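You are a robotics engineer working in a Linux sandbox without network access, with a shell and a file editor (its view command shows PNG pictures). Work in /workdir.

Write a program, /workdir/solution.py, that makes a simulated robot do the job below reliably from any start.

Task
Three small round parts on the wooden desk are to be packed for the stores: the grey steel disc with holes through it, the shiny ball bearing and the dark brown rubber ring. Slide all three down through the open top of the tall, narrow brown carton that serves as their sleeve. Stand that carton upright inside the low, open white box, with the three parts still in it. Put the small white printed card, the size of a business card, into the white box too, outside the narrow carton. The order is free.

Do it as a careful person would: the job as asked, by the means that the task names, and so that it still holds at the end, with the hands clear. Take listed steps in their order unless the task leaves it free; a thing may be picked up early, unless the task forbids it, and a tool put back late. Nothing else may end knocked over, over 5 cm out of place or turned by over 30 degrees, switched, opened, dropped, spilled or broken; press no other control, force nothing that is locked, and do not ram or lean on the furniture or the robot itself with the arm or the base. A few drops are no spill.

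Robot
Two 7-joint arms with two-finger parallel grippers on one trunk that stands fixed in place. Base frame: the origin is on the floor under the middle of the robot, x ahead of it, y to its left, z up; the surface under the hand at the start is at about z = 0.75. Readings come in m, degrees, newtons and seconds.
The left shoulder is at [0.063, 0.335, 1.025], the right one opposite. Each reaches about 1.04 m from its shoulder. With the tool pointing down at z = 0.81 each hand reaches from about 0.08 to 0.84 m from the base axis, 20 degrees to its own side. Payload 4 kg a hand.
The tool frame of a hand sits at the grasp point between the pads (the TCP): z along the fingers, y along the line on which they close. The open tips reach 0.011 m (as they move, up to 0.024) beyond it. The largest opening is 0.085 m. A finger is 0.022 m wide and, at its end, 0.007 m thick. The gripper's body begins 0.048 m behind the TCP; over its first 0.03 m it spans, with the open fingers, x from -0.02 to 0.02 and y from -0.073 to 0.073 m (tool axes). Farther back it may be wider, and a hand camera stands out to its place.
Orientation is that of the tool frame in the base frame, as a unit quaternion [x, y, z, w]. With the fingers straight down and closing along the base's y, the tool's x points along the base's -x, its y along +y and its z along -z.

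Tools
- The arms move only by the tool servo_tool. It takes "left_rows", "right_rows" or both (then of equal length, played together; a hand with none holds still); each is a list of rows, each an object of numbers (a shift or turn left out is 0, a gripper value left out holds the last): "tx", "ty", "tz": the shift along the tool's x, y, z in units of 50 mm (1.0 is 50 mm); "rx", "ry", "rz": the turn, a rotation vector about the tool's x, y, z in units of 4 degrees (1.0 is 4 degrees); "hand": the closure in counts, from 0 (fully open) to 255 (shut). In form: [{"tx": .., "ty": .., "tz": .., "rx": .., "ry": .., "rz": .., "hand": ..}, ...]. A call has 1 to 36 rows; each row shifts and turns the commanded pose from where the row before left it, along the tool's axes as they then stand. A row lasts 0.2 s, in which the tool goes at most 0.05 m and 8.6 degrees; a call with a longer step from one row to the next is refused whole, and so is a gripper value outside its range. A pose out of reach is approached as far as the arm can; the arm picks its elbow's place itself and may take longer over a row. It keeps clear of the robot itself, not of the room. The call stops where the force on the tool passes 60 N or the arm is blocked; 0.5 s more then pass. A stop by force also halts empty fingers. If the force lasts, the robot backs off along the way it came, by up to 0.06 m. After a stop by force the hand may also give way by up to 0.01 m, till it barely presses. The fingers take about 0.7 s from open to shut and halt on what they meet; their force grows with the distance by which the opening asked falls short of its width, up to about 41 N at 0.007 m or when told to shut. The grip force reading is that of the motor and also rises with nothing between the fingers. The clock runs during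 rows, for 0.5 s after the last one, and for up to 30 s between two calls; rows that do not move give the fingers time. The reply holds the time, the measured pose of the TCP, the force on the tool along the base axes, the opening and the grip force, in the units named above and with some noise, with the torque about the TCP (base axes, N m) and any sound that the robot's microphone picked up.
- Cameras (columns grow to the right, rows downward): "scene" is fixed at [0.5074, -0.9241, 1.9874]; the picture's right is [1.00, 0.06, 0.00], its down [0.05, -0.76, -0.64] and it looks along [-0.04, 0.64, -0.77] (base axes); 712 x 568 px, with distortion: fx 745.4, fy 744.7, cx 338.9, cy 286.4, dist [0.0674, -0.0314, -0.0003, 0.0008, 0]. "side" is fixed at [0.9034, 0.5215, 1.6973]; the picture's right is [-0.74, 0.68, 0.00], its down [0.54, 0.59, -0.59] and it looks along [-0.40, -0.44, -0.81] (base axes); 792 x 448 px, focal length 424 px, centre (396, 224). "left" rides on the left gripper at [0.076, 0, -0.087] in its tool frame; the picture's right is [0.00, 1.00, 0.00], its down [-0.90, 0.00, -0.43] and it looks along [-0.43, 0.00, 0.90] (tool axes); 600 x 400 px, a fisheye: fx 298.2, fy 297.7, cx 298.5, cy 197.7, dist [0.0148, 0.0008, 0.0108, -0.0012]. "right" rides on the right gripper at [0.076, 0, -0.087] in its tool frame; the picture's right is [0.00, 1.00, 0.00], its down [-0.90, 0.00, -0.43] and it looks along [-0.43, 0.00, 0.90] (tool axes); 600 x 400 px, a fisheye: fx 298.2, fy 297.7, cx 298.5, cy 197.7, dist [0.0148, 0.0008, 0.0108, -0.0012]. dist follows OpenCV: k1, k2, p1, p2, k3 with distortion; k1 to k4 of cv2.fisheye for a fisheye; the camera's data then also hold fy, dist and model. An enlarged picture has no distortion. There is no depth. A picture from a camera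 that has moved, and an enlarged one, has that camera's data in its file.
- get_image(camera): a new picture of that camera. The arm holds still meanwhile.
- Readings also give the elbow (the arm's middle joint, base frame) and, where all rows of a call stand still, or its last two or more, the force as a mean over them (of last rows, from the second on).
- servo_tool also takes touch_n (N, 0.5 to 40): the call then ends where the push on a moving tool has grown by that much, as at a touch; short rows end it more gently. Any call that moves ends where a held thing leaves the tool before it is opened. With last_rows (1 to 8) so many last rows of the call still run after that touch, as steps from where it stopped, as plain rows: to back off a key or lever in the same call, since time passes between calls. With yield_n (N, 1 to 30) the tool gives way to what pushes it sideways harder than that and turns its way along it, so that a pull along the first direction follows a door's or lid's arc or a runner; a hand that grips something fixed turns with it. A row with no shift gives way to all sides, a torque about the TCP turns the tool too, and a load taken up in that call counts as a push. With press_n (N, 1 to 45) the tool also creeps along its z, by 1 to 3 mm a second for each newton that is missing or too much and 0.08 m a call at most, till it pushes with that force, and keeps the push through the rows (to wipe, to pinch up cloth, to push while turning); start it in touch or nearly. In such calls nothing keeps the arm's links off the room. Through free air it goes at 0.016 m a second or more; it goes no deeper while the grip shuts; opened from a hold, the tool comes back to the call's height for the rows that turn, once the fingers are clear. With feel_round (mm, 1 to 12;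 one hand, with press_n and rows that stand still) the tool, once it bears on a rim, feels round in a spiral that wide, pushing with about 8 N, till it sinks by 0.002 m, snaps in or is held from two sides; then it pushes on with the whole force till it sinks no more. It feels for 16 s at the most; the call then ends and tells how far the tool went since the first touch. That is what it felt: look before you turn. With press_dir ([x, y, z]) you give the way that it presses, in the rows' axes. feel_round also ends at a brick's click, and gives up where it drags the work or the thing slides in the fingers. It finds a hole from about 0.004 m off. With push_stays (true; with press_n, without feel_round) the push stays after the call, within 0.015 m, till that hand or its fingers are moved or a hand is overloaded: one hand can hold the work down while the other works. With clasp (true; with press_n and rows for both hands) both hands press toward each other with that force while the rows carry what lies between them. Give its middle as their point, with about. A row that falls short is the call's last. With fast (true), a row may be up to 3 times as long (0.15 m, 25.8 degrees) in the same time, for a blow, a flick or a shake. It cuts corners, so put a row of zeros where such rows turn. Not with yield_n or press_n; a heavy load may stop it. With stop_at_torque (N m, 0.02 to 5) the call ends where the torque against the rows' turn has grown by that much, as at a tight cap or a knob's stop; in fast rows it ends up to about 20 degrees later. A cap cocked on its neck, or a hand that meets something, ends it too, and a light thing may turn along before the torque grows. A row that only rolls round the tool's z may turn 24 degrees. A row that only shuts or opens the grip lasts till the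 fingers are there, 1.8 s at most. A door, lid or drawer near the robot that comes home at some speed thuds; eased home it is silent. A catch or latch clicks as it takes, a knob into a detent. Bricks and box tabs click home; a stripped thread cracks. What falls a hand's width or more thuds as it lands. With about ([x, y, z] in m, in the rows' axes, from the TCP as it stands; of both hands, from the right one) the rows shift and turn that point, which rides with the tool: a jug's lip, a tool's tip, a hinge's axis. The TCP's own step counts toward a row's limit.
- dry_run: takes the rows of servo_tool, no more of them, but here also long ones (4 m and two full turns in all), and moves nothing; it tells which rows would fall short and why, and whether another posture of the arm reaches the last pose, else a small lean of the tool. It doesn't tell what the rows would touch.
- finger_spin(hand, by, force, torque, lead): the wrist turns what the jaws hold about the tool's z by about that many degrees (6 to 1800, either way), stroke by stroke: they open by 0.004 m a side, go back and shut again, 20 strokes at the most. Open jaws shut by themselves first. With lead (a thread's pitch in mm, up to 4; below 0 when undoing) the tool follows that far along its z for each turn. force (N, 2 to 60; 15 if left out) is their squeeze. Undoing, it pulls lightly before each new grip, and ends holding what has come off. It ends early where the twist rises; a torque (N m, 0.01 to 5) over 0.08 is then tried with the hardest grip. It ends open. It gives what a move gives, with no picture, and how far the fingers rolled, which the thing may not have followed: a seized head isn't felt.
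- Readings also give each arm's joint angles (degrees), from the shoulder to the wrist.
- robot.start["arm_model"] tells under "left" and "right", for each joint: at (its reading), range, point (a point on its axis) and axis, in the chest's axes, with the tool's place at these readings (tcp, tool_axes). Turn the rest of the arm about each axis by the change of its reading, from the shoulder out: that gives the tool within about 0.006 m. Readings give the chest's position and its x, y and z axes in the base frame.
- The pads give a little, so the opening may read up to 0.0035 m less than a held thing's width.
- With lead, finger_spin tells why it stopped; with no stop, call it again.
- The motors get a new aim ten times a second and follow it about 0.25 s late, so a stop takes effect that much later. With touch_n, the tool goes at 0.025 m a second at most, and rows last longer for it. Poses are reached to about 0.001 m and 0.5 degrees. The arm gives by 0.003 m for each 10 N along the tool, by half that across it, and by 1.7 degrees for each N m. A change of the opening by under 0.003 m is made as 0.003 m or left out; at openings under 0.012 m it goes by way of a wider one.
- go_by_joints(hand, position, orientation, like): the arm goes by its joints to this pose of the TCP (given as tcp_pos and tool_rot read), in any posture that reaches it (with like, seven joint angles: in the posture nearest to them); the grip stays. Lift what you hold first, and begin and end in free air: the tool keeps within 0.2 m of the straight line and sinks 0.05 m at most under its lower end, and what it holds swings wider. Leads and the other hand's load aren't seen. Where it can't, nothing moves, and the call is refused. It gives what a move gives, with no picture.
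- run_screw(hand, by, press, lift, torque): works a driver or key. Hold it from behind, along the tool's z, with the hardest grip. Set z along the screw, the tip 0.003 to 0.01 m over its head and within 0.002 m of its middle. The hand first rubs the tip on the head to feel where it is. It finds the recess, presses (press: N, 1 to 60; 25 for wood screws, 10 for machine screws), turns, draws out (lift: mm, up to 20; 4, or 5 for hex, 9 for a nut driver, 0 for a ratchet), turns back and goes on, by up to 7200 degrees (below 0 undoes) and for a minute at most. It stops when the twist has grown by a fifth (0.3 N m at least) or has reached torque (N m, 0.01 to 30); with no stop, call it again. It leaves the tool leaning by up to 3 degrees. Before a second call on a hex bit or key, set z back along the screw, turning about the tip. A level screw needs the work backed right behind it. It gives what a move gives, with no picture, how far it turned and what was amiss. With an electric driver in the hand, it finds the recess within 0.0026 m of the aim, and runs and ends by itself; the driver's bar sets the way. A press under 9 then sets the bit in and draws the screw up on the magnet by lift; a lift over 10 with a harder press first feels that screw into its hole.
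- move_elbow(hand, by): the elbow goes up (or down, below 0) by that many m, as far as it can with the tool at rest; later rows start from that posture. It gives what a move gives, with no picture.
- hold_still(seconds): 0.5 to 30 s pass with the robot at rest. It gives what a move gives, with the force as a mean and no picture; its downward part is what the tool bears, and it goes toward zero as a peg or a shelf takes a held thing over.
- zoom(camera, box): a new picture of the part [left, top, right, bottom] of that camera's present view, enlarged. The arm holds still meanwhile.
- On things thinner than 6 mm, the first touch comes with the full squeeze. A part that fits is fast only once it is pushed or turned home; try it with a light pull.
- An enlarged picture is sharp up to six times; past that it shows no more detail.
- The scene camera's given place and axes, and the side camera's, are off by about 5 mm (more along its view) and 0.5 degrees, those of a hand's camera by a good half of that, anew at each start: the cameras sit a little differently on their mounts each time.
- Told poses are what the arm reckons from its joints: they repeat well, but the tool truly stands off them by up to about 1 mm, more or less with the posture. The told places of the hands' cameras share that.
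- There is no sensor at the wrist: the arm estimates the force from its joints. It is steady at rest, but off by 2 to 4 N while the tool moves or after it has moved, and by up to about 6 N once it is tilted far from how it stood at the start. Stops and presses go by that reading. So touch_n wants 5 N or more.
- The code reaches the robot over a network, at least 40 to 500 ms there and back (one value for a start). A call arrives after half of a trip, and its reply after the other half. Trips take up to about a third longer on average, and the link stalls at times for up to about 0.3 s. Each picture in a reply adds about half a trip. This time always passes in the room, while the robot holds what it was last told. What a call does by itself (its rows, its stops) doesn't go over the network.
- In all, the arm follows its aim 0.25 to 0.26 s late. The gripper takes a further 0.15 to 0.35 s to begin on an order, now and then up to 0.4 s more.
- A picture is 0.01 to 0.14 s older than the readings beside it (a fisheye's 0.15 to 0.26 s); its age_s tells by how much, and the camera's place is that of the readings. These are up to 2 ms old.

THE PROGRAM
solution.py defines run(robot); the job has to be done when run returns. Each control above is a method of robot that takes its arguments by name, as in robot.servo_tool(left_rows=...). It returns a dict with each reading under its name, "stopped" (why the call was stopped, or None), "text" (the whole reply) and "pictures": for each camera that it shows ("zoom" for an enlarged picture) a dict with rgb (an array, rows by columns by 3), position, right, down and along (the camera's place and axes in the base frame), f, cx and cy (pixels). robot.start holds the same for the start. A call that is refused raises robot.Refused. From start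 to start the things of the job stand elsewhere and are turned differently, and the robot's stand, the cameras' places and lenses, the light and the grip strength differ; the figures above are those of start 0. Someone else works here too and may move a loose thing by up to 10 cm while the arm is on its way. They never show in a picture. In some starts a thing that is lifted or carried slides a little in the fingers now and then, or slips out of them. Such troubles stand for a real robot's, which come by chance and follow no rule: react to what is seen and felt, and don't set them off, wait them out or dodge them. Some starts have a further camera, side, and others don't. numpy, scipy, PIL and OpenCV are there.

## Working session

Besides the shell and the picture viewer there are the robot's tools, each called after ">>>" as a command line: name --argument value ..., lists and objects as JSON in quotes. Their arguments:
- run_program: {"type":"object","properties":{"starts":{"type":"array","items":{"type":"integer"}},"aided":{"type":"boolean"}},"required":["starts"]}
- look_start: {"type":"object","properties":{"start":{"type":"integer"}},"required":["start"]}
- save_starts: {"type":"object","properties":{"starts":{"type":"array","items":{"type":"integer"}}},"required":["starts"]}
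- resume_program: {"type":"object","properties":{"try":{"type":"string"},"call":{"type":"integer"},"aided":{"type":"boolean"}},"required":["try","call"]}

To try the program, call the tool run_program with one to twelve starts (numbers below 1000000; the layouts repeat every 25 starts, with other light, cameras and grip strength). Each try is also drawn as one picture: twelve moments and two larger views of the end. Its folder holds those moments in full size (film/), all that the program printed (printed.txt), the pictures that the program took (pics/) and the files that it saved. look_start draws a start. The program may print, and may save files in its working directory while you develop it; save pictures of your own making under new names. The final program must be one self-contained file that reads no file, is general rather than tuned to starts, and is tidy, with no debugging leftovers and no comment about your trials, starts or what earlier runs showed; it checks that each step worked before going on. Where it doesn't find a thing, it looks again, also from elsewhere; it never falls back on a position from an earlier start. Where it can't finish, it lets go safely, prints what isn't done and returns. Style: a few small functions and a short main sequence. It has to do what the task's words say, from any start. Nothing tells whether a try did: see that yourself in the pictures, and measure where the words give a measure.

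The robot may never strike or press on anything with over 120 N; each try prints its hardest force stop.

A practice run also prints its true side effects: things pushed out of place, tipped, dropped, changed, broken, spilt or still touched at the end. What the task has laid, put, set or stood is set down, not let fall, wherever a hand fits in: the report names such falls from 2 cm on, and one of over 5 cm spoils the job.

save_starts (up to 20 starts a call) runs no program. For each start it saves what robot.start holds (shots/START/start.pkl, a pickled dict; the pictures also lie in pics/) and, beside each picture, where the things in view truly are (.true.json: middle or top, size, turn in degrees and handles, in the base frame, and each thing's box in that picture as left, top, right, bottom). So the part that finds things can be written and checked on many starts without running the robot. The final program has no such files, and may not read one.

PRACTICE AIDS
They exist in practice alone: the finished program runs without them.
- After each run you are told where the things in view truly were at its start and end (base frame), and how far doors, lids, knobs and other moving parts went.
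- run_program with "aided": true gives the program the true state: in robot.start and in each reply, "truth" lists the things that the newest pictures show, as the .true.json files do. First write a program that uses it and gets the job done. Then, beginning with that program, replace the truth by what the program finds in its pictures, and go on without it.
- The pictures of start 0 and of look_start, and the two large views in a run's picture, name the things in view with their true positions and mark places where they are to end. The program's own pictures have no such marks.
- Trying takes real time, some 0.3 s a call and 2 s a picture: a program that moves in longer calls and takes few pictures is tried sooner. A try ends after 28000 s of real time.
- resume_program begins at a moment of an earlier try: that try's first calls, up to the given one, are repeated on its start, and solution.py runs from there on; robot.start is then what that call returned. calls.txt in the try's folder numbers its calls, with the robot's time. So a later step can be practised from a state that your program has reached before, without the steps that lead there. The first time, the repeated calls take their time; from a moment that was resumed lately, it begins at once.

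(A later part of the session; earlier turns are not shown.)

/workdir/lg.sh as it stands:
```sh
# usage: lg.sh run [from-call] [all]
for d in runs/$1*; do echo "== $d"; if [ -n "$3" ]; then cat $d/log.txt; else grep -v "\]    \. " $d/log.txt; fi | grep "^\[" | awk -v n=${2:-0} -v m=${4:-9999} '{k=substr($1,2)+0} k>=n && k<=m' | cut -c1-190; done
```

>>> run_program --starts '[76,77,68,83,84,85,86,87,88,89,91,92]' --aided true

```text
start 76: the program ran to its end; ended at 552 s after 279 calls; force stops 0; side effects: none; picture: runs/023_start76/film.png
truly, at the start (base frame, m): threading die middle [0.586, 0.064, 0.757], turned -35.0 degrees; narrow carton middle [0.723, 0.124, 0.835], turned 148.0 degrees; ball bearing middle [0.542, -0.017, 0.756], turned -112.0 degrees; oil seal middle [0.765, 0.044, 0.754], turned 172.0 degrees; small white box top [0.694, -0.107, 0.754], turned -122.0 degrees; supplier card middle [0.744, 0.322, 0.75], turned 13.0 degrees; small white box middle [0.694, -0.107, 0.785], turned -122.0 degrees
truly, at the end (base frame, m): threading die middle [0.67, -0.078, 0.776], turned 64.0 degrees; narrow carton middle [0.666, -0.089, 0.839], turned 147.0 degrees; ball bearing middle [0.654, -0.11, 0.777], turned -33.0 degrees; oil seal middle [0.672, -0.098, 0.812], turned -124.0 degrees; small white box top [0.694, -0.107, 0.754], turned -122.0 degrees; supplier card middle [0.72, -0.133, 0.754], turned -32.0 degrees; small white box middle [0.694, -0.107, 0.785], turned -122.0 degrees
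truly, parts that move: far pedestal top drawer slides from 0 (shut) to 400 (open) mm: 20 at the start, 20 to 20 on the way, 20 at the end; desk chair seat turns from -170 (shut) to 170 (open) degrees: -0 at the start, -0 to -0 on the way, -0 at the end
Done.

start 77: the program ran to its end; ended at 525 s after 259 calls; force stops 0; side effects: none; picture: runs/023_start77/film.png
truly, at the start (base frame, m): threading die middle [0.57, 0.042, 0.757], turned 99.0 degrees; narrow carton middle [0.494, 0.173, 0.835], turned 85.0 degrees; ball bearing middle [0.48, 0.091, 0.756], turned -72.0 degrees; oil seal middle [0.637, -0.227, 0.754], turned -62.0 degrees; small white box top [0.494, -0.193, 0.754], turned 32.0 degrees; supplier card middle [0.765, 0.22, 0.75], turned 4.0 degrees; small white box middle [0.494, -0.193, 0.785], turned 32.0 degrees
truly, at the end (base frame, m): threading die middle [0.463, -0.168, 0.776], turned -151.0 degrees; narrow carton middle [0.476, -0.165, 0.839], turned 122.0 degrees; ball bearing middle [0.463, -0.166, 0.814], turned -159.0 degrees; oil seal middle [0.489, -0.169, 0.808], turned -143.0 degrees; small white box top [0.494, -0.193, 0.754], turned 32.0 degrees; supplier card middle [0.506, -0.225, 0.754], turned -59.0 degrees; small white box middle [0.494, -0.193, 0.785], turned 32.0 degrees
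truly, parts that move: far pedestal top drawer slides from 0 (shut) to 400 (open) mm: 20 at the start, 20 to 20 on the way, 20 at the end; desk chair seat turns from -170 (shut) to 170 (open) degrees: -0 at the start, -0 to -0 on the way, -0 at the end
Done.

start 68: the program ran to its end; ended at 510 s after 270 calls; force stops 0; side effects: none; picture: runs/023_start68/film.png
truly, at the start (base frame, m): threading die middle [0.494, 0.053, 0.757], turned 74.0 degrees; narrow carton middle [0.712, 0.075, 0.835], turned 126.0 degrees; ball bearing middle [0.531, -0.013, 0.756], turned 113.0 degrees; oil seal middle [0.759, -0.168, 0.754], turned -27.0 degrees; small white box top [0.503, -0.177, 0.754], turned 4.0 degrees; supplier card middle [0.765, 0.186, 0.75], turned 6.0 degrees; small white box middle [0.503, -0.177, 0.785], turned 4.0 degrees
truly, at the end (base frame, m): threading die middle [0.517, -0.194, 0.777], turned -176.0 degrees; narrow carton middle [0.505, -0.209, 0.839], turned 94.0 degrees; ball bearing middle [0.499, -0.212, 0.777], turned 157.0 degrees; oil seal middle [0.496, -0.21, 0.798], turned 138.0 degrees; small white box top [0.503, -0.177, 0.754], turned 4.0 degrees; supplier card middle [0.496, -0.141, 0.754], turned 94.0 degrees; small white box middle [0.503, -0.177, 0.785], turned 4.0 degrees
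truly, parts that move: far pedestal top drawer slides from 0 (shut) to 400 (open) mm: 20 at the start, 20 to 20 on the way, 20 at the end; desk chair seat turns from -170 (shut) to 170 (open) degrees: -0 at the start, -0 to -0 on the way, -0 at the end
Done.

start 83: the program ran to its end; ended at 586 s after 278 calls; force stops 0; side effects: none; picture: runs/023_start83/film.png
truly, at the start (base frame, m): threading die middle [0.611, 0.264, 0.757], turned 140.0 degrees; narrow carton middle [0.395, 0.179, 0.835], turned 72.0 degrees; ball bearing middle [0.401, 0.039, 0.756], turned 135.0 degrees; oil seal middle [0.627, 0.143, 0.754], turned 106.0 degrees; small white box top [0.573, -0.053, 0.754], turned -40.0 degrees; supplier card middle [0.677, 0.344, 0.75], turned 16.0 degrees; small white box middle [0.573, -0.053, 0.785], turned -40.0 degrees
truly, at the end (base frame, m): threading die middle [0.558, -0.068, 0.776], turned 139.0 degrees; narrow carton middle [0.55, -0.079, 0.839], turned 49.0 degrees; ball bearing middle [0.542, -0.072, 0.801], turned 39.0 degrees; oil seal middle [0.548, -0.086, 0.78], turned 97.0 degrees; small white box top [0.573, -0.053, 0.754], turned -40.0 degrees; supplier card middle [0.592, -0.021, 0.754], turned 50.0 degrees; small white box middle [0.573, -0.053, 0.785], turned -40.0 degrees
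truly, parts that move: far pedestal top drawer slides from 0 (shut) to 400 (open) mm: 20 at the start, 20 to 20 on the way, 20 at the end; desk chair seat turns from -170 (shut) to 170 (open) degrees: -0 at the start, -0 to -0 on the way, -0 at the end; far pedestal middle drawer slides from 0 (shut) to 400 (open) mm: 0 at the start, 0 to 0 on the way, 0 at the end
Done.

start 84: the program ran to its end; ended at 806 s after 396 calls; force stops 0; side effects: none; picture: runs/023_start84/film.png
truly, at the start (base frame, m): threading die middle [0.756, 0.03, 0.757], turned -125.0 degrees; narrow carton middle [0.677, -0.114, 0.835], turned -90.0 degrees; ball bearing middle [0.77, -0.103, 0.756], turned -56.0 degrees; oil seal middle [0.651, 0.194, 0.754], turned 169.0 degrees; small white box top [0.537, -0.135, 0.754], turned -162.0 degrees; supplier card middle [0.747, 0.276, 0.75], turned 15.0 degrees; small white box middle [0.537, -0.135, 0.785], turned -162.0 degrees
truly, at the end (base frame, m): threading die middle [0.563, -0.173, 0.776], turned 18.0 degrees; narrow carton middle [0.548, -0.165, 0.839], turned 108.0 degrees; ball bearing middle [0.531, -0.171, 0.778], turned -58.0 degrees; oil seal middle [0.55, -0.148, 0.78], turned 17.0 degrees; small white box top [0.537, -0.135, 0.754], turned -162.0 degrees; supplier card middle [0.517, -0.102, 0.754], turned 107.0 degrees; small white box middle [0.537, -0.135, 0.785], turned -162.0 degrees
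truly, parts that move: far pedestal top drawer slides from 0 (shut) to 400 (open) mm: 20 at the start, 20 to 20 on the way, 20 at the end; desk chair seat turns from -170 (shut) to 170 (open) degrees: -0 at the start, -0 to -0 on the way, -0 at the end
Looking again: the carton came down on something
Looking again: the carton is not in the left hand
Done.

start 85: the program ran to its end; ended at 585 s after 266 calls; force stops 0; side effects: none; picture: runs/023_start85/film.png
truly, at the start (base frame, m): threading die middle [0.452, -0.075, 0.757], turned -11.0 degrees; narrow carton middle [0.538, -0.038, 0.835], turned -147.0 degrees; ball bearing middle [0.484, -0.202, 0.756], turned -50.0 degrees; oil seal middle [0.764, 0.001, 0.754], turned 138.0 degrees; small white box top [0.77, -0.171, 0.754], turned -151.0 degrees; supplier card middle [0.754, 0.213, 0.75], turned 9.0 degrees; small white box middle [0.77, -0.171, 0.785], turned -151.0 degrees
truly, at the end (base frame, m): threading die middle [0.757, -0.138, 0.797], turned -168.0 degrees; narrow carton middle [0.754, -0.139, 0.839], turned -61.0 degrees; ball bearing middle [0.753, -0.14, 0.783], turned -48.0 degrees; oil seal middle [0.756, -0.138, 0.771], turned 135.0 degrees; small white box top [0.77, -0.171, 0.754], turned -151.0 degrees; supplier card middle [0.779, -0.205, 0.754], turned -62.0 degrees; small white box middle [0.77, -0.171, 0.785], turned -151.0 degrees; parts catalogue middle [1.038, -0.111, 0.791], turned -94.0 degrees
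truly, parts that move: far pedestal top drawer slides from 0 (shut) to 400 (open) mm: 20 at the start, 20 to 20 on the way, 20 at the end; desk chair seat turns from -170 (shut) to 170 (open) degrees: -0 at the start, -0 to -0 on the way, -0 at the end
Done.

start 86: the program ran to its end; ended at 506 s after 262 calls; force stops 0; side effects: none; picture: runs/023_start86/film.png
truly, at the start (base frame, m): threading die middle [0.478, 0.031, 0.757], turned 156.0 degrees; narrow carton middle [0.492, -0.102, 0.835], turned 93.0 degrees; ball bearing middle [0.623, 0.105, 0.756], turned -33.0 degrees; oil seal middle [0.588, 0.015, 0.754], turned -12.0 degrees; small white box top [0.578, -0.253, 0.754], turned 121.0 degrees; supplier card middle [0.794, 0.168, 0.75], turned 3.0 degrees; small white box middle [0.578, -0.253, 0.785], turned 121.0 degrees
truly, at the end (base frame, m): threading die middle [0.556, -0.265, 0.823], turned -16.0 degrees; narrow carton middle [0.549, -0.269, 0.839], turned 32.0 degrees; ball bearing middle [0.554, -0.267, 0.777], turned -60.0 degrees; oil seal middle [0.549, -0.269, 0.807], turned 15.0 degrees; small white box top [0.578, -0.253, 0.754], turned 121.0 degrees; supplier card middle [0.603, -0.229, 0.754], turned 32.0 degrees; small white box middle [0.578, -0.253, 0.785], turned 121.0 degrees
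truly, parts that move: far pedestal top drawer slides from 0 (shut) to 400 (open) mm: 20 at the start, 20 to 20 on the way, 20 at the end; desk chair seat turns from -170 (shut) to 170 (open) degrees: -0 at the start, -0 to -0 on the way, -0 at the end
Done.

start 87: the program ran to its end; ended at 481 s after 260 calls; force stops 0; side effects: none; picture: runs/023_start87/film.png
truly, at the start (base frame, m): threading die middle [0.417, 0.162, 0.757], turned 127.0 degrees; narrow carton middle [0.542, 0.225, 0.835], turned 177.0 degrees; ball bearing middle [0.555, -0.098, 0.756], turned 73.0 degrees; oil seal middle [0.677, -0.04, 0.754], turned -85.0 degrees; small white box top [0.521, -0.26, 0.754], turned -155.0 degrees; supplier card middle [0.707, 0.289, 0.75], turned 8.0 degrees; small white box middle [0.521, -0.26, 0.785], turned -155.0 degrees
truly, at the end (base frame, m): threading die middle [0.498, -0.237, 0.804], turned 113.0 degrees; narrow carton middle [0.507, -0.231, 0.839], turned 114.0 degrees; ball bearing middle [0.499, -0.234, 0.78], turned 114.0 degrees; oil seal middle [0.501, -0.234, 0.769], turned 9.0 degrees; small white box top [0.521, -0.26, 0.754], turned -155.0 degrees; supplier card middle [0.528, -0.292, 0.754], turned -64.0 degrees; small white box middle [0.521, -0.26, 0.785], turned -155.0 degrees
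truly, parts that move: desk chair seat turns from -170 (shut) to 170 (open) degrees: -0 at the start, -0 to -0 on the way, -0 at the end; far pedestal top drawer slides from 0 (shut) to 400 (open) mm: 20 at the start, 20 to 20 on the way, 20 at the end
Done.

start 88: the program ran to its end; ended at 592 s after 279 calls; force stops 0; side effects: none; picture: runs/023_start88/film.png
truly, at the start (base frame, m): threading die middle [0.448, -0.02, 0.757], turned 123.0 degrees; narrow carton middle [0.532, 0.055, 0.835], turned -25.0 degrees; ball bearing middle [0.703, -0.113, 0.756], turned 32.0 degrees; oil seal middle [0.595, 0.226, 0.754], turned 2.0 degrees; small white box top [0.515, -0.283, 0.754], turned 171.0 degrees; supplier card middle [0.698, 0.297, 0.75], turned 12.0 degrees; small white box middle [0.515, -0.283, 0.785], turned 171.0 degrees
truly, at the end (base frame, m): threading die middle [0.498, -0.323, 0.806], turned 175.0 degrees; narrow carton middle [0.512, -0.316, 0.839], turned -98.0 degrees; ball bearing middle [0.524, -0.314, 0.777], turned 172.0 degrees; oil seal middle [0.504, -0.307, 0.813], turned -15.0 degrees; small white box top [0.515, -0.283, 0.754], turned 171.0 degrees; supplier card middle [0.516, -0.244, 0.754], turned 82.0 degrees; small white box middle [0.515, -0.283, 0.785], turned 171.0 degrees
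truly, parts that move: desk chair seat turns from -170 (shut) to 170 (open) degrees: -0 at the start, -0 to -0 on the way, -0 at the end; far pedestal top drawer slides from 0 (shut) to 400 (open) mm: 20 at the start, 20 to 20 on the way, 20 at the end
Done.

start 89: the program ran to its end; ended at 710 s after 311 calls; force stops 0; side effects: none; picture: runs/023_start89/film.png
truly, at the start (base frame, m): threading die middle [0.588, 0.088, 0.757], turned 46.0 degrees; narrow carton middle [0.693, -0.011, 0.835], turned -93.0 degrees; ball bearing middle [0.728, -0.2, 0.756], turned -44.0 degrees; oil seal middle [0.596, -0.129, 0.754], turned 116.0 degrees; small white box top [0.669, -0.399, 0.754], turned -69.0 degrees; supplier card middle [0.794, 0.232, 0.75], turned 11.0 degrees; small white box middle [0.669, -0.399, 0.785], turned -69.0 degrees
truly, at the end (base frame, m): threading die middle [0.647, -0.397, 0.776], turned 116.0 degrees; narrow carton middle [0.639, -0.412, 0.839], turned -159.0 degrees; ball bearing middle [0.634, -0.423, 0.777], turned 131.0 degrees; oil seal middle [0.646, -0.419, 0.78], turned -48.0 degrees; small white box top [0.669, -0.399, 0.754], turned -69.0 degrees; supplier card middle [0.703, -0.379, 0.754], turned 22.0 degrees; small white box middle [0.669, -0.399, 0.785], turned -69.0 degrees
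truly, parts that move: far pedestal top drawer slides from 0 (shut) to 400 (open) mm: 20 at the start, 20 to 20 on the way, 20 at the end; desk chair seat turns from -170 (shut) to 170 (open) degrees: -0 at the start, -0 to -0 on the way, -0 at the end
Done.

start 91: the program ran to its end; ended at 581 s after 269 calls; force stops 0; side effects: none; picture: runs/023_start91/film.png
truly, at the start (base frame, m): threading die middle [0.471, 0.126, 0.757], turned 40.0 degrees; narrow carton middle [0.633, 0.056, 0.835], turned 76.0 degrees; ball bearing middle [0.56, -0.04, 0.756], turned 164.0 degrees; oil seal middle [0.586, -0.262, 0.754], turned 43.0 degrees; small white box top [0.432, -0.129, 0.754], turned -176.0 degrees; supplier card middle [0.743, 0.235, 0.75], turned 6.0 degrees; small white box middle [0.432, -0.129, 0.785], turned -176.0 degrees
truly, at the end (base frame, m): threading die middle [0.427, -0.166, 0.808], turned 99.0 degrees; narrow carton middle [0.434, -0.162, 0.839], turned 93.0 degrees; ball bearing middle [0.449, -0.161, 0.777], turned -19.0 degrees; oil seal middle [0.423, -0.162, 0.777], turned 42.0 degrees; small white box top [0.432, -0.129, 0.754], turned -176.0 degrees; supplier card middle [0.422, -0.093, 0.754], turned 94.0 degrees; small white box middle [0.432, -0.129, 0.785], turned -176.0 degrees
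truly, parts that move: desk chair seat turns from -170 (shut) to 170 (open) degrees: -0 at the start, -0 to -0 on the way, -0 at the end; far pedestal top drawer slides from 0 (shut) to 400 (open) mm: 20 at the start, 20 to 20 on the way, 20 at the end
Done.

start 92: the program ran to its end; ended at 546 s after 265 calls; force stops 0; side effects: none; picture: runs/023_start92/film.png
truly, at the start (base frame, m): threading die middle [0.628, 0.099, 0.757], turned 71.0 degrees; narrow carton middle [0.779, 0.057, 0.835], turned -10.0 degrees; ball bearing middle [0.462, 0.127, 0.756], turned -171.0 degrees; oil seal middle [0.737, 0.14, 0.754], turned 174.0 degrees; small white box top [0.58, -0.133, 0.754], turned -142.0 degrees; supplier card middle [0.75, 0.269, 0.75], turned 15.0 degrees; small white box middle [0.58, -0.133, 0.785], turned -142.0 degrees
truly, at the end (base frame, m): threading die middle [0.552, -0.116, 0.776], turned 37.0 degrees; narrow carton middle [0.562, -0.109, 0.839], turned -53.0 degrees; ball bearing middle [0.563, -0.092, 0.806], turned 175.0 degrees; oil seal middle [0.554, -0.118, 0.836], turned -45.0 degrees; small white box top [0.58, -0.133, 0.754], turned -142.0 degrees; supplier card middle [0.595, -0.168, 0.754], turned -53.0 degrees; small white box middle [0.58, -0.133, 0.785], turned -142.0 degrees
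truly, parts that move: far pedestal top drawer slides from 0 (shut) to 400 (open) mm: 20 at the start, 20 to 20 on the way, 20 at the end; desk chair seat turns from -170 (shut) to 170 (open) degrees: -0 at the start, -0 to -0 on the way, -0 at the end
Done.
```

```bash
cd /workdir && bash lg.sh 023_start84 | grep -n "SETBACK\|^\S* \S* > \|HEARD" | cut -c1-120; grep -n "HEARD\|STOPPED" runs/023_start85/log.txt | cut -c1-160
```

```text
2:[0 0s] > survey
8:[35 60s] > pick_part
11:[45 96s] > insert_part
21:[54 115s] HEARD thud
24:[61 130s] > pick_part
27:[71 158s] > insert_part
37:[80 176s] HEARD thud
42:[87 192s] > shift_carton
43:[87 192s] > pick_carton
48:[101 218s] > stand_carton
56:[104 221s] SETBACK the carton came down on something
57:[104 221s] > set_down
69:[110 235s] > survey
74:[144 287s] > shift_carton
75:[144 287s] > pick_carton
83:[158 325s] > stand_carton
88:[163 333s] > pick_part
91:[174 362s] > insert_part
101:[183 381s] HEARD thud
106:[196 401s] > slide_card
110:[213 447s] > slide_card
113:[229 488s] > slide_card
116:[245 523s] > pinch_card
119:[255 553s] > hand_over
123:[265 578s] > lay_card
132:[281 616s] > box_carton
133:[281 616s] > pick_carton
143:[295 642s] SETBACK the carton is not in the left hand
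149:[297 644s] > survey
154:[331 692s] > box_carton
155:[331 692s] > pick_carton
166:[346 726s] > stand_carton
177:[352 739s] > survey
50:[54 124s] HEARD thud
83:[78 169s] HEARD thud
119:[104 224s] HEARD thud
```

View /workdir/runs/023_start85/film.png

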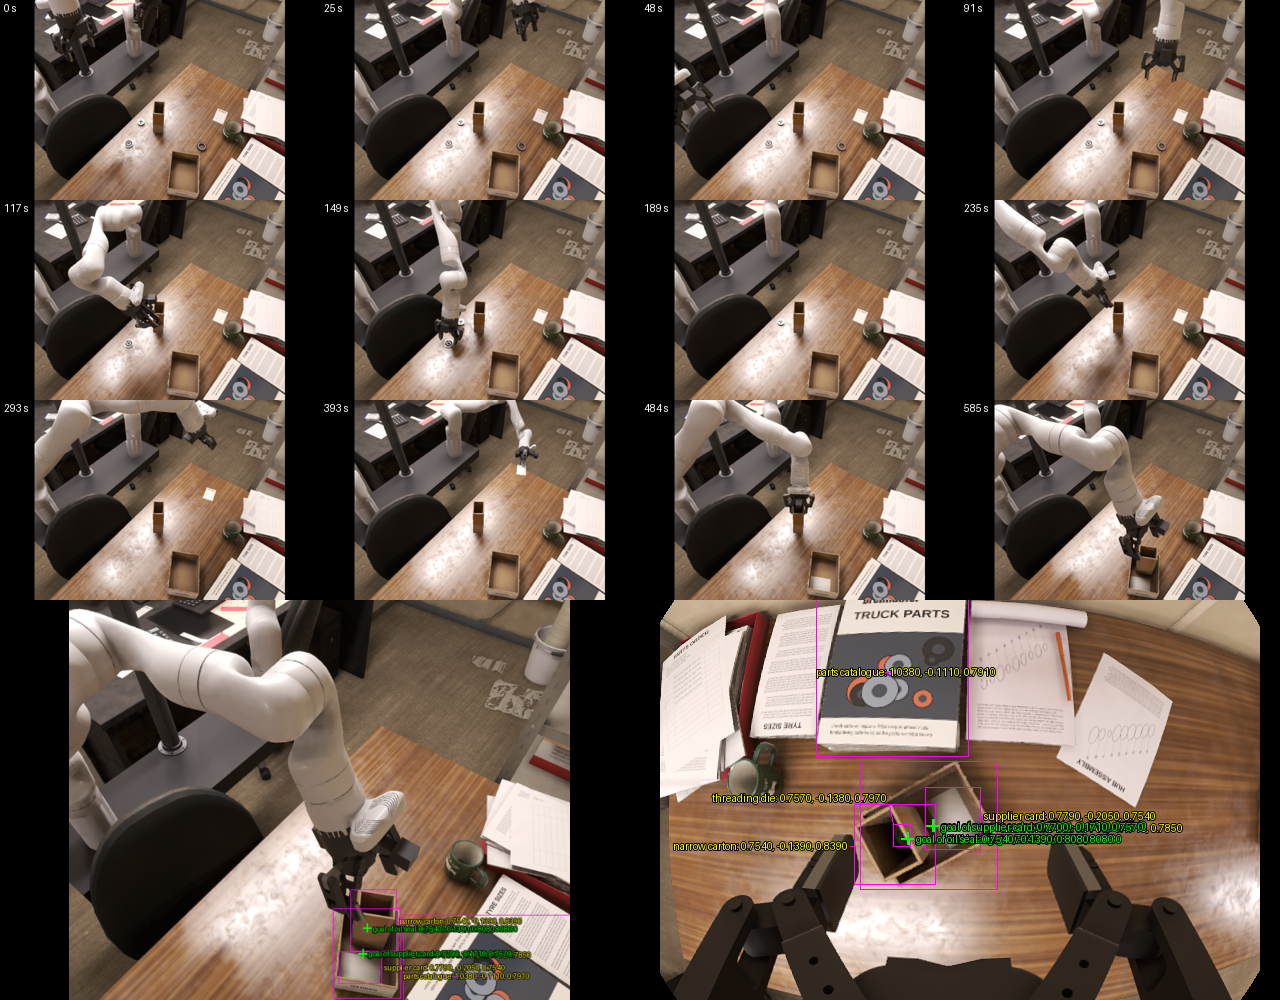

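```bash
cd /workdir && bash lg.sh 023_start84 92 a 111; bash lg.sh 023_start84 288 a 298
```

```text
== runs/023_start84
[93 200s] FIND carton 1 [ 0.675 -0.107 90.45 ] 0.96 err rton [0.3 0.1] 0.4
[94 202s]    . servo left 4 [0.6746, -0.1072, 0.9573] f [-0.4, 0.6, 0.4] w 0.0853 0.0 q [ 45  51   4  51  21  58 -52] 
[95 205s]    . servo left 13 [0.6748, -0.107, 0.9075] f [-0.1, -0.7, 0.4] w 0.0853 0.1 q [ 45  53   5  55  22  51 -54] 
[96 207s]    . servo left 1 [0.6747, -0.1071, 0.9078] f [-0.1, -0.7, 0.3] w 0.0572 0.0 q [ 45  53   5  55  22  51 -54] 
[97 208s]    . servo left 1 [0.6748, -0.1071, 0.9077] f [-0.1, -0.7, 0.3] w 0.0532 0.1 q [ 45  53   5  55  22  51 -54] 
[98 210s]    . servo left 1 [0.6747, -0.1071, 0.9077] f [-0.1, -0.7, 0.3] w 0.0504 0.0 q [ 45  53   5  55  22  51 -54] 
[99 211s]    . servo left 1 [0.6746, -0.1072, 0.9079] f [-0.2, -0.8, 0.5] w 0.0496 8.4 q [ 45  53   5  55  22  51 -54] 
[100 213s]    . servo left 2 [0.6753, -0.1071, 0.9399] f [-0.3, -1.1, 1.6] w 0.0492 11.2 q [ 45  52   4  53  21  55 -53] 
[101 218s]    . servo left 19 [0.6982, 0.0583, 0.942] f [-2.0, -1.0, 7.1] w 0.0492 11.1 q [ -5  62 -52  46  17  72  66] 
[101 218s]       TRUTH threading die [0.704, 0.061, 0.774] yaw 94.0 tilt 91 
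[101 218s]       TRUTH narrow carton [0.696, 0.054, 0.837] yaw 179.0 tilt 3  in left tool [-49.    1.8  93. ]
[101 218s]       TRUTH oil seal [0.683, 0.053, 0.778] yaw 83.0 tilt 91 
[101 218s] > stand_carton
[102 219s]    . servo left 1 [0.6996, 0.0602, 0.9418] f [-2.6, -1.1, 7.0] w 0.0492 11.5 q [ -5  62 -52  45  17  73  66] 
[102 219s]       TRUTH oil seal [0.684, 0.061, 0.778] yaw 83.0 tilt 91 
[103 220s]    . servo left 10 [0.7008, 0.0575, 0.9388] f [-1.1, -0.6, -0.6] w 0.0492 11.1 q [ -5  62 -52  46  17  72  67] 
[103 220s] STOPPED stopped in row 4 (left hand): the force on the tool changed by as much as was asked; the commanded pose now lies on the row's line, as far along as th
[103 220s]       TRUTH threading die [0.706, 0.059, 0.775] yaw 91.0 tilt 92 
[103 220s]       TRUTH oil seal [0.686, 0.058, 0.779] yaw 83.0 tilt 91 
[104 221s]    . servo left 1 [0.7001, 0.0597, 0.9429] f [-1.3, -1.0, -1.6] w 0.0492 11.0 q [ -5  62 -52  46  17  72  66] 
[104 221s]       TRUTH threading die [0.705, 0.063, 0.779] yaw 91.0 tilt 92 
[104 221s]       TRUTH narrow carton [0.697, 0.056, 0.842] yaw 180.0 tilt 2  in left tool [-47.1   3.7  89.3]
[104 221s]       TRUTH oil seal [0.684, 0.061, 0.783] yaw 83.0 tilt 91 
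[104 221s] SETBACK the carton came down on something
[104 221s] > set_down
[104 221s] LOWWAY carton 0.207
[105 222s]    . servo left 1 [0.6999, 0.0596, 0.9583] f [-0.3, 0.5, -0.7] w 0.0492 11.1 q [ -5  61 -52  44  16  74  66] 
[105 222s]       TRUTH threading die [0.705, 0.063, 0.795] yaw 91.0 tilt 92 
[105 222s]       TRUTH narrow carton [0.697, 0.056, 0.857] yaw 180.0 tilt 2  in left tool [-47.4   3.5  89.6]
[105 222s]       TRUTH oil seal [0.684, 0.062, 0.799] yaw 83.0 tilt 91 
[106 226s]    . servo left 16 [0.6761, -0.1063, 0.9582] f [-0.2, -0.3, -1.0] w 0.0492 11.2 q [ 44  51   2  50  22  58 -52] 
[106 226s]       TRUTH threading die [0.67, -0.102, 0.795] yaw -178.0 tilt 92 
[106 226s]       TRUTH narrow carton [0.68, -0.109, 0.858] yaw -90.0 tilt 2  in left tool [-46.8   2.2  88.7]
[106 226s]       TRUTH oil seal [0.673, -0.122, 0.798] yaw 173.0 tilt 92 
[107 229s]    . servo left 13 [0.6774, -0.1063, 0.9361] f [-0.6, -0.4, -1.7] w 0.0492 11.0 q [ 45  52   3  53  22  54 -54] 
[107 229s] STOPPED stopped in row 10 (left hand): the force on the tool changed by as much as was asked; the commanded pose now lies on the row's line, as far along as t
[107 229s]       TRUTH threading die [0.672, -0.101, 0.773] yaw -179.0 tilt 91 
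[107 229s]       TRUTH narrow carton [0.68, -0.108, 0.836] yaw -90.0 tilt 1  in left tool [-48.6   1.   87.6]
[107 229s]       TRUTH oil seal [0.672, -0.121, 0.777] yaw 174.0 tilt 91 
[108 230s]    . servo left 1 [0.6764, -0.1069, 0.9365] f [-0.6, -0.1, 0.1] w 0.0688 0.1 q [ 45  52   3  53  22  55 -53] 
[109 233s]    . servo left 8 [0.6609, -0.1069, 0.9619] f [0.2, -1.1, 0.1] w 0.0688 0.0 q [ 46  49   3  54  22  57 -54] 
[110 235s]    . servo left 6 [0.6431, -0.0888, 1.1196] f [-0.1, -1.3, -0.4] w 0.0688 0.1 q [ 45  44   2  36  20  79 -44] 
[110 235s] > survey
[111 240s]    . go_by left 0 [0.3499, 0.6502, 1.1503] f [0.4, 0.0, 0.8] w 0.0688 0.2 q [-49   9   1  78  -4  83  21] 
== runs/023_start84
[288 626s]    . servo left 4 [0.6998, 0.0565, 0.9493] f [0.5, -0.5, 0.8] w 0.0848 0.0 q [ 26  48   1  53   6  65 -25] 
[289 630s]    . servo left 13 [0.6999, 0.0566, 0.8997] f [-1.1, -1.4, 0.6] w 0.0848 0.1 q [ 26  50   1  58   6  58 -25] 
[290 631s]    . servo left 1 [0.6998, 0.0566, 0.8995] f [-1.2, -1.3, 0.6] w 0.0768 0.1 q [ 26  50   1  58   6  58 -25] 
[291 632s]    . servo left 1 [0.6997, 0.0566, 0.8995] f [-1.2, -1.3, 0.6] w 0.074 0.1 q [ 26  50   1  58   6  58 -25] 
[292 634s]    . servo left 1 [0.6998, 0.0566, 0.8995] f [-1.1, -1.2, 0.5] w 0.07 0.1 q [ 26  50   1  58   6  58 -25] 
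[293 635s]    . servo left 1 [0.6997, 0.0566, 0.8999] f [-1.3, -1.2, 0.8] w 0.0692 8.4 q [ 26  50   1  58   6  58 -25] 
[294 638s]    . servo left 7 [0.6993, 0.0569, 0.9951] f [-0.5, 0.5, -2.9] w 0.0692 8.7 q [ 26  47   1  47   5  73 -24] 
[294 638s]       TRUTH threading die [0.708, 0.051, 0.832] yaw -89.0 tilt 91 
[294 638s]       TRUTH narrow carton [0.696, 0.058, 0.894] yaw 178.0 tilt 1  in left tool [-29.5  -1.   96.8]
[294 638s]       TRUTH ball bearing [0.694, 0.048, 0.857] yaw 36.0 tilt 24 
[294 638s]       TRUTH oil seal [0.68, 0.068, 0.835] yaw 87.0 tilt 91 
[295 642s]    . servo left 15 [0.6168, -0.0328, 0.9951] f [0.2, 0.1, 0.0] w 0.066 0.1 q [ 20  46 -22  52   6  73  38] 
[295 642s]       TRUTH threading die [0.613, -0.041, 0.813] yaw -158.0 tilt 91 
[295 642s]       TRUTH narrow carton [0.615, -0.029, 0.876] yaw 107.0 tilt 2 
[295 642s]       TRUTH ball bearing [0.605, -0.03, 0.839] yaw -35.0 tilt 25 
[295 642s]       TRUTH oil seal [0.62, -0.009, 0.817] yaw 15.0 tilt 92 
[295 642s] SETBACK the carton is not in the left hand
[296 642s]    . servo left 5 [0.6137, -0.0317, 1.0077] f [-0.3, -0.1, -0.2] w 0.0664 0.1 q [ 20  45 -22  51   6  74  38] 
[296 642s] STOPPED stopped in row 1 (left hand): the held thing left the tool; the commanded pose is now the measured one
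[296 642s]       TRUTH threading die [0.634, -0.027, 0.772] yaw 20.0 tilt 90 
[296 642s]       TRUTH narrow carton [0.619, -0.02, 0.835] yaw 109.0 tilt 0 
[296 642s]       TRUTH ball bearing [0.601, -0.026, 0.774] yaw -56.0 tilt 90 
[296 642s]       TRUTH oil seal [0.619, -0.003, 0.775] yaw 19.0 tilt 90 
[297 644s]    . servo left 4 [0.5916, -0.0204, 1.1202] f [0.5, 1.0, 0.6] w 0.0664 0.0 q [ 22  41 -22  36   5  92  37] 
[297 644s] > survey
[298 648s]    . go_by left 0 [0.3497, 0.6498, 1.1498] f [-1.2, 0.5, 0.1] w 0.0664 0.1 q [-50   9   1  78  -4  83  21] 
```

```bash
cd /workdir && for d in runs/023_* runs/019_*; do echo -n "$d: "; awk '/> pick_carton/{f=1} /> stand_carton|SETBACK/{if(f&&l)printf "%s %s | ", w, l; f=0;l=""} f&&/ servo /{match($0,/ w [0-9.]+ [0-9.]+/); w=substr($0,RSTART,RLENGTH)} f&&/TRUTH narrow carton.*tool/{match($0,/tilt.*/); l=substr($0,RSTART)}' $d/log.txt | tr -s ' '; echo; done
```

```text
runs/023_start68:  w 0.05 10.4 tilt 0 in left tool [-19. -0. 68.9] | 
runs/023_start76:  w 0.069 8.4 tilt 0 in left tool [-16.5 -0.5 63.2] | 
runs/023_start77:  w 0.0493 8.3 tilt 0 in left tool [-0.4 0.3 66.2] | 
runs/023_start83:  w 0.0496 5.1 tilt 0 in left tool [ 0.1 0.9 66.3] | 
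runs/023_start84:  w 0.0492 11.1 tilt 3 in left tool [-49. 1.8 93. ] | w 0.0496 8.7 tilt 1 in left tool [-36.5 0.8 62.4] | w 0.066 0.1 tilt 1 in left tool [-29.5 -1. 96.8] | w 0.0496 7.6 tilt 0 in right tool [-0.2 -0.1 67.8] | 
runs/023_start85:  w 0.0499 9.7 tilt 0 in right tool [-16.2 0.3 63.8] | 
runs/023_start86:  w 0.0496 10.2 tilt 0 in right tool [-1.7 -0. 65.9] | 
runs/023_start87:  w 0.05 9.6 tilt 1 in right tool [-17.5 0.8 62.3] | 
runs/023_start88:  w 0.0496 7.7 tilt 0 in right tool [-17.3 0.7 62.7] | 
runs/023_start89:  w 0.0496 6.4 tilt 0 in right tool [-35.9 0. 62.9] | 
runs/023_start91:  w 0.0492 11.0 tilt 0 in left tool [ 0.3 -0.1 65.9] | 
runs/023_start92:  w 0.0696 8.0 tilt 0 in left tool [-17. 0.2 62.7] | 
runs/019_start65:  w 0.0491 7.3 tilt 0 in right tool [-17.5 -0.4 63.3] | 
runs/019_start68:  w 0.05 10.6 tilt 1 in left tool [-17. 0.2 63.3] | 
runs/019_start73:  w 0.0496 8.9 tilt 0 in left tool [-16.5 0.5 63.5] | 
runs/019_start74:  w 0.0496 6.4 tilt 1 in right tool [-23.7 1.4 97.8] | w 0.0496 5.5 tilt 1 in right tool [-17.7 0.7 62.9] | 
runs/019_start75:  w 0.05 8.8 tilt 1 in left tool [-15.9 0. 62.8] | w 0.0696 9.3 tilt 0 in right tool [-16.4 -0. 63.8] | 
runs/019_start76:  w 0.069 7.4 tilt 0 in left tool [-36.4 -0.4 63.3] | 
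runs/019_start77:  w 0.0493 8.6 tilt 0 in left tool [-15.9 -0.4 63.1] | 
runs/019_start78:  w 0.0497 5.4 tilt 0 in left tool [34.1 0.6 62.7] | w 0.0696 5.9 tilt 0 in right tool [-16.7 -0.6 63.6] | 
runs/019_start79:  w 0.0497 9.3 tilt 1 in right tool [-16.8 0.3 62.2] | 
runs/019_start80:  w 0.0492 10.9 tilt 1 in right tool [-16.4 0.3 62.5] | 
runs/019_start81:  w 0.0497 5.1 tilt 0 in right tool [-0.4 -0.5 65.6] | 
runs/019_start82:  w 0.0497 4.0 tilt 0 in right tool [-15.6 -0.2 63.6] | 
```

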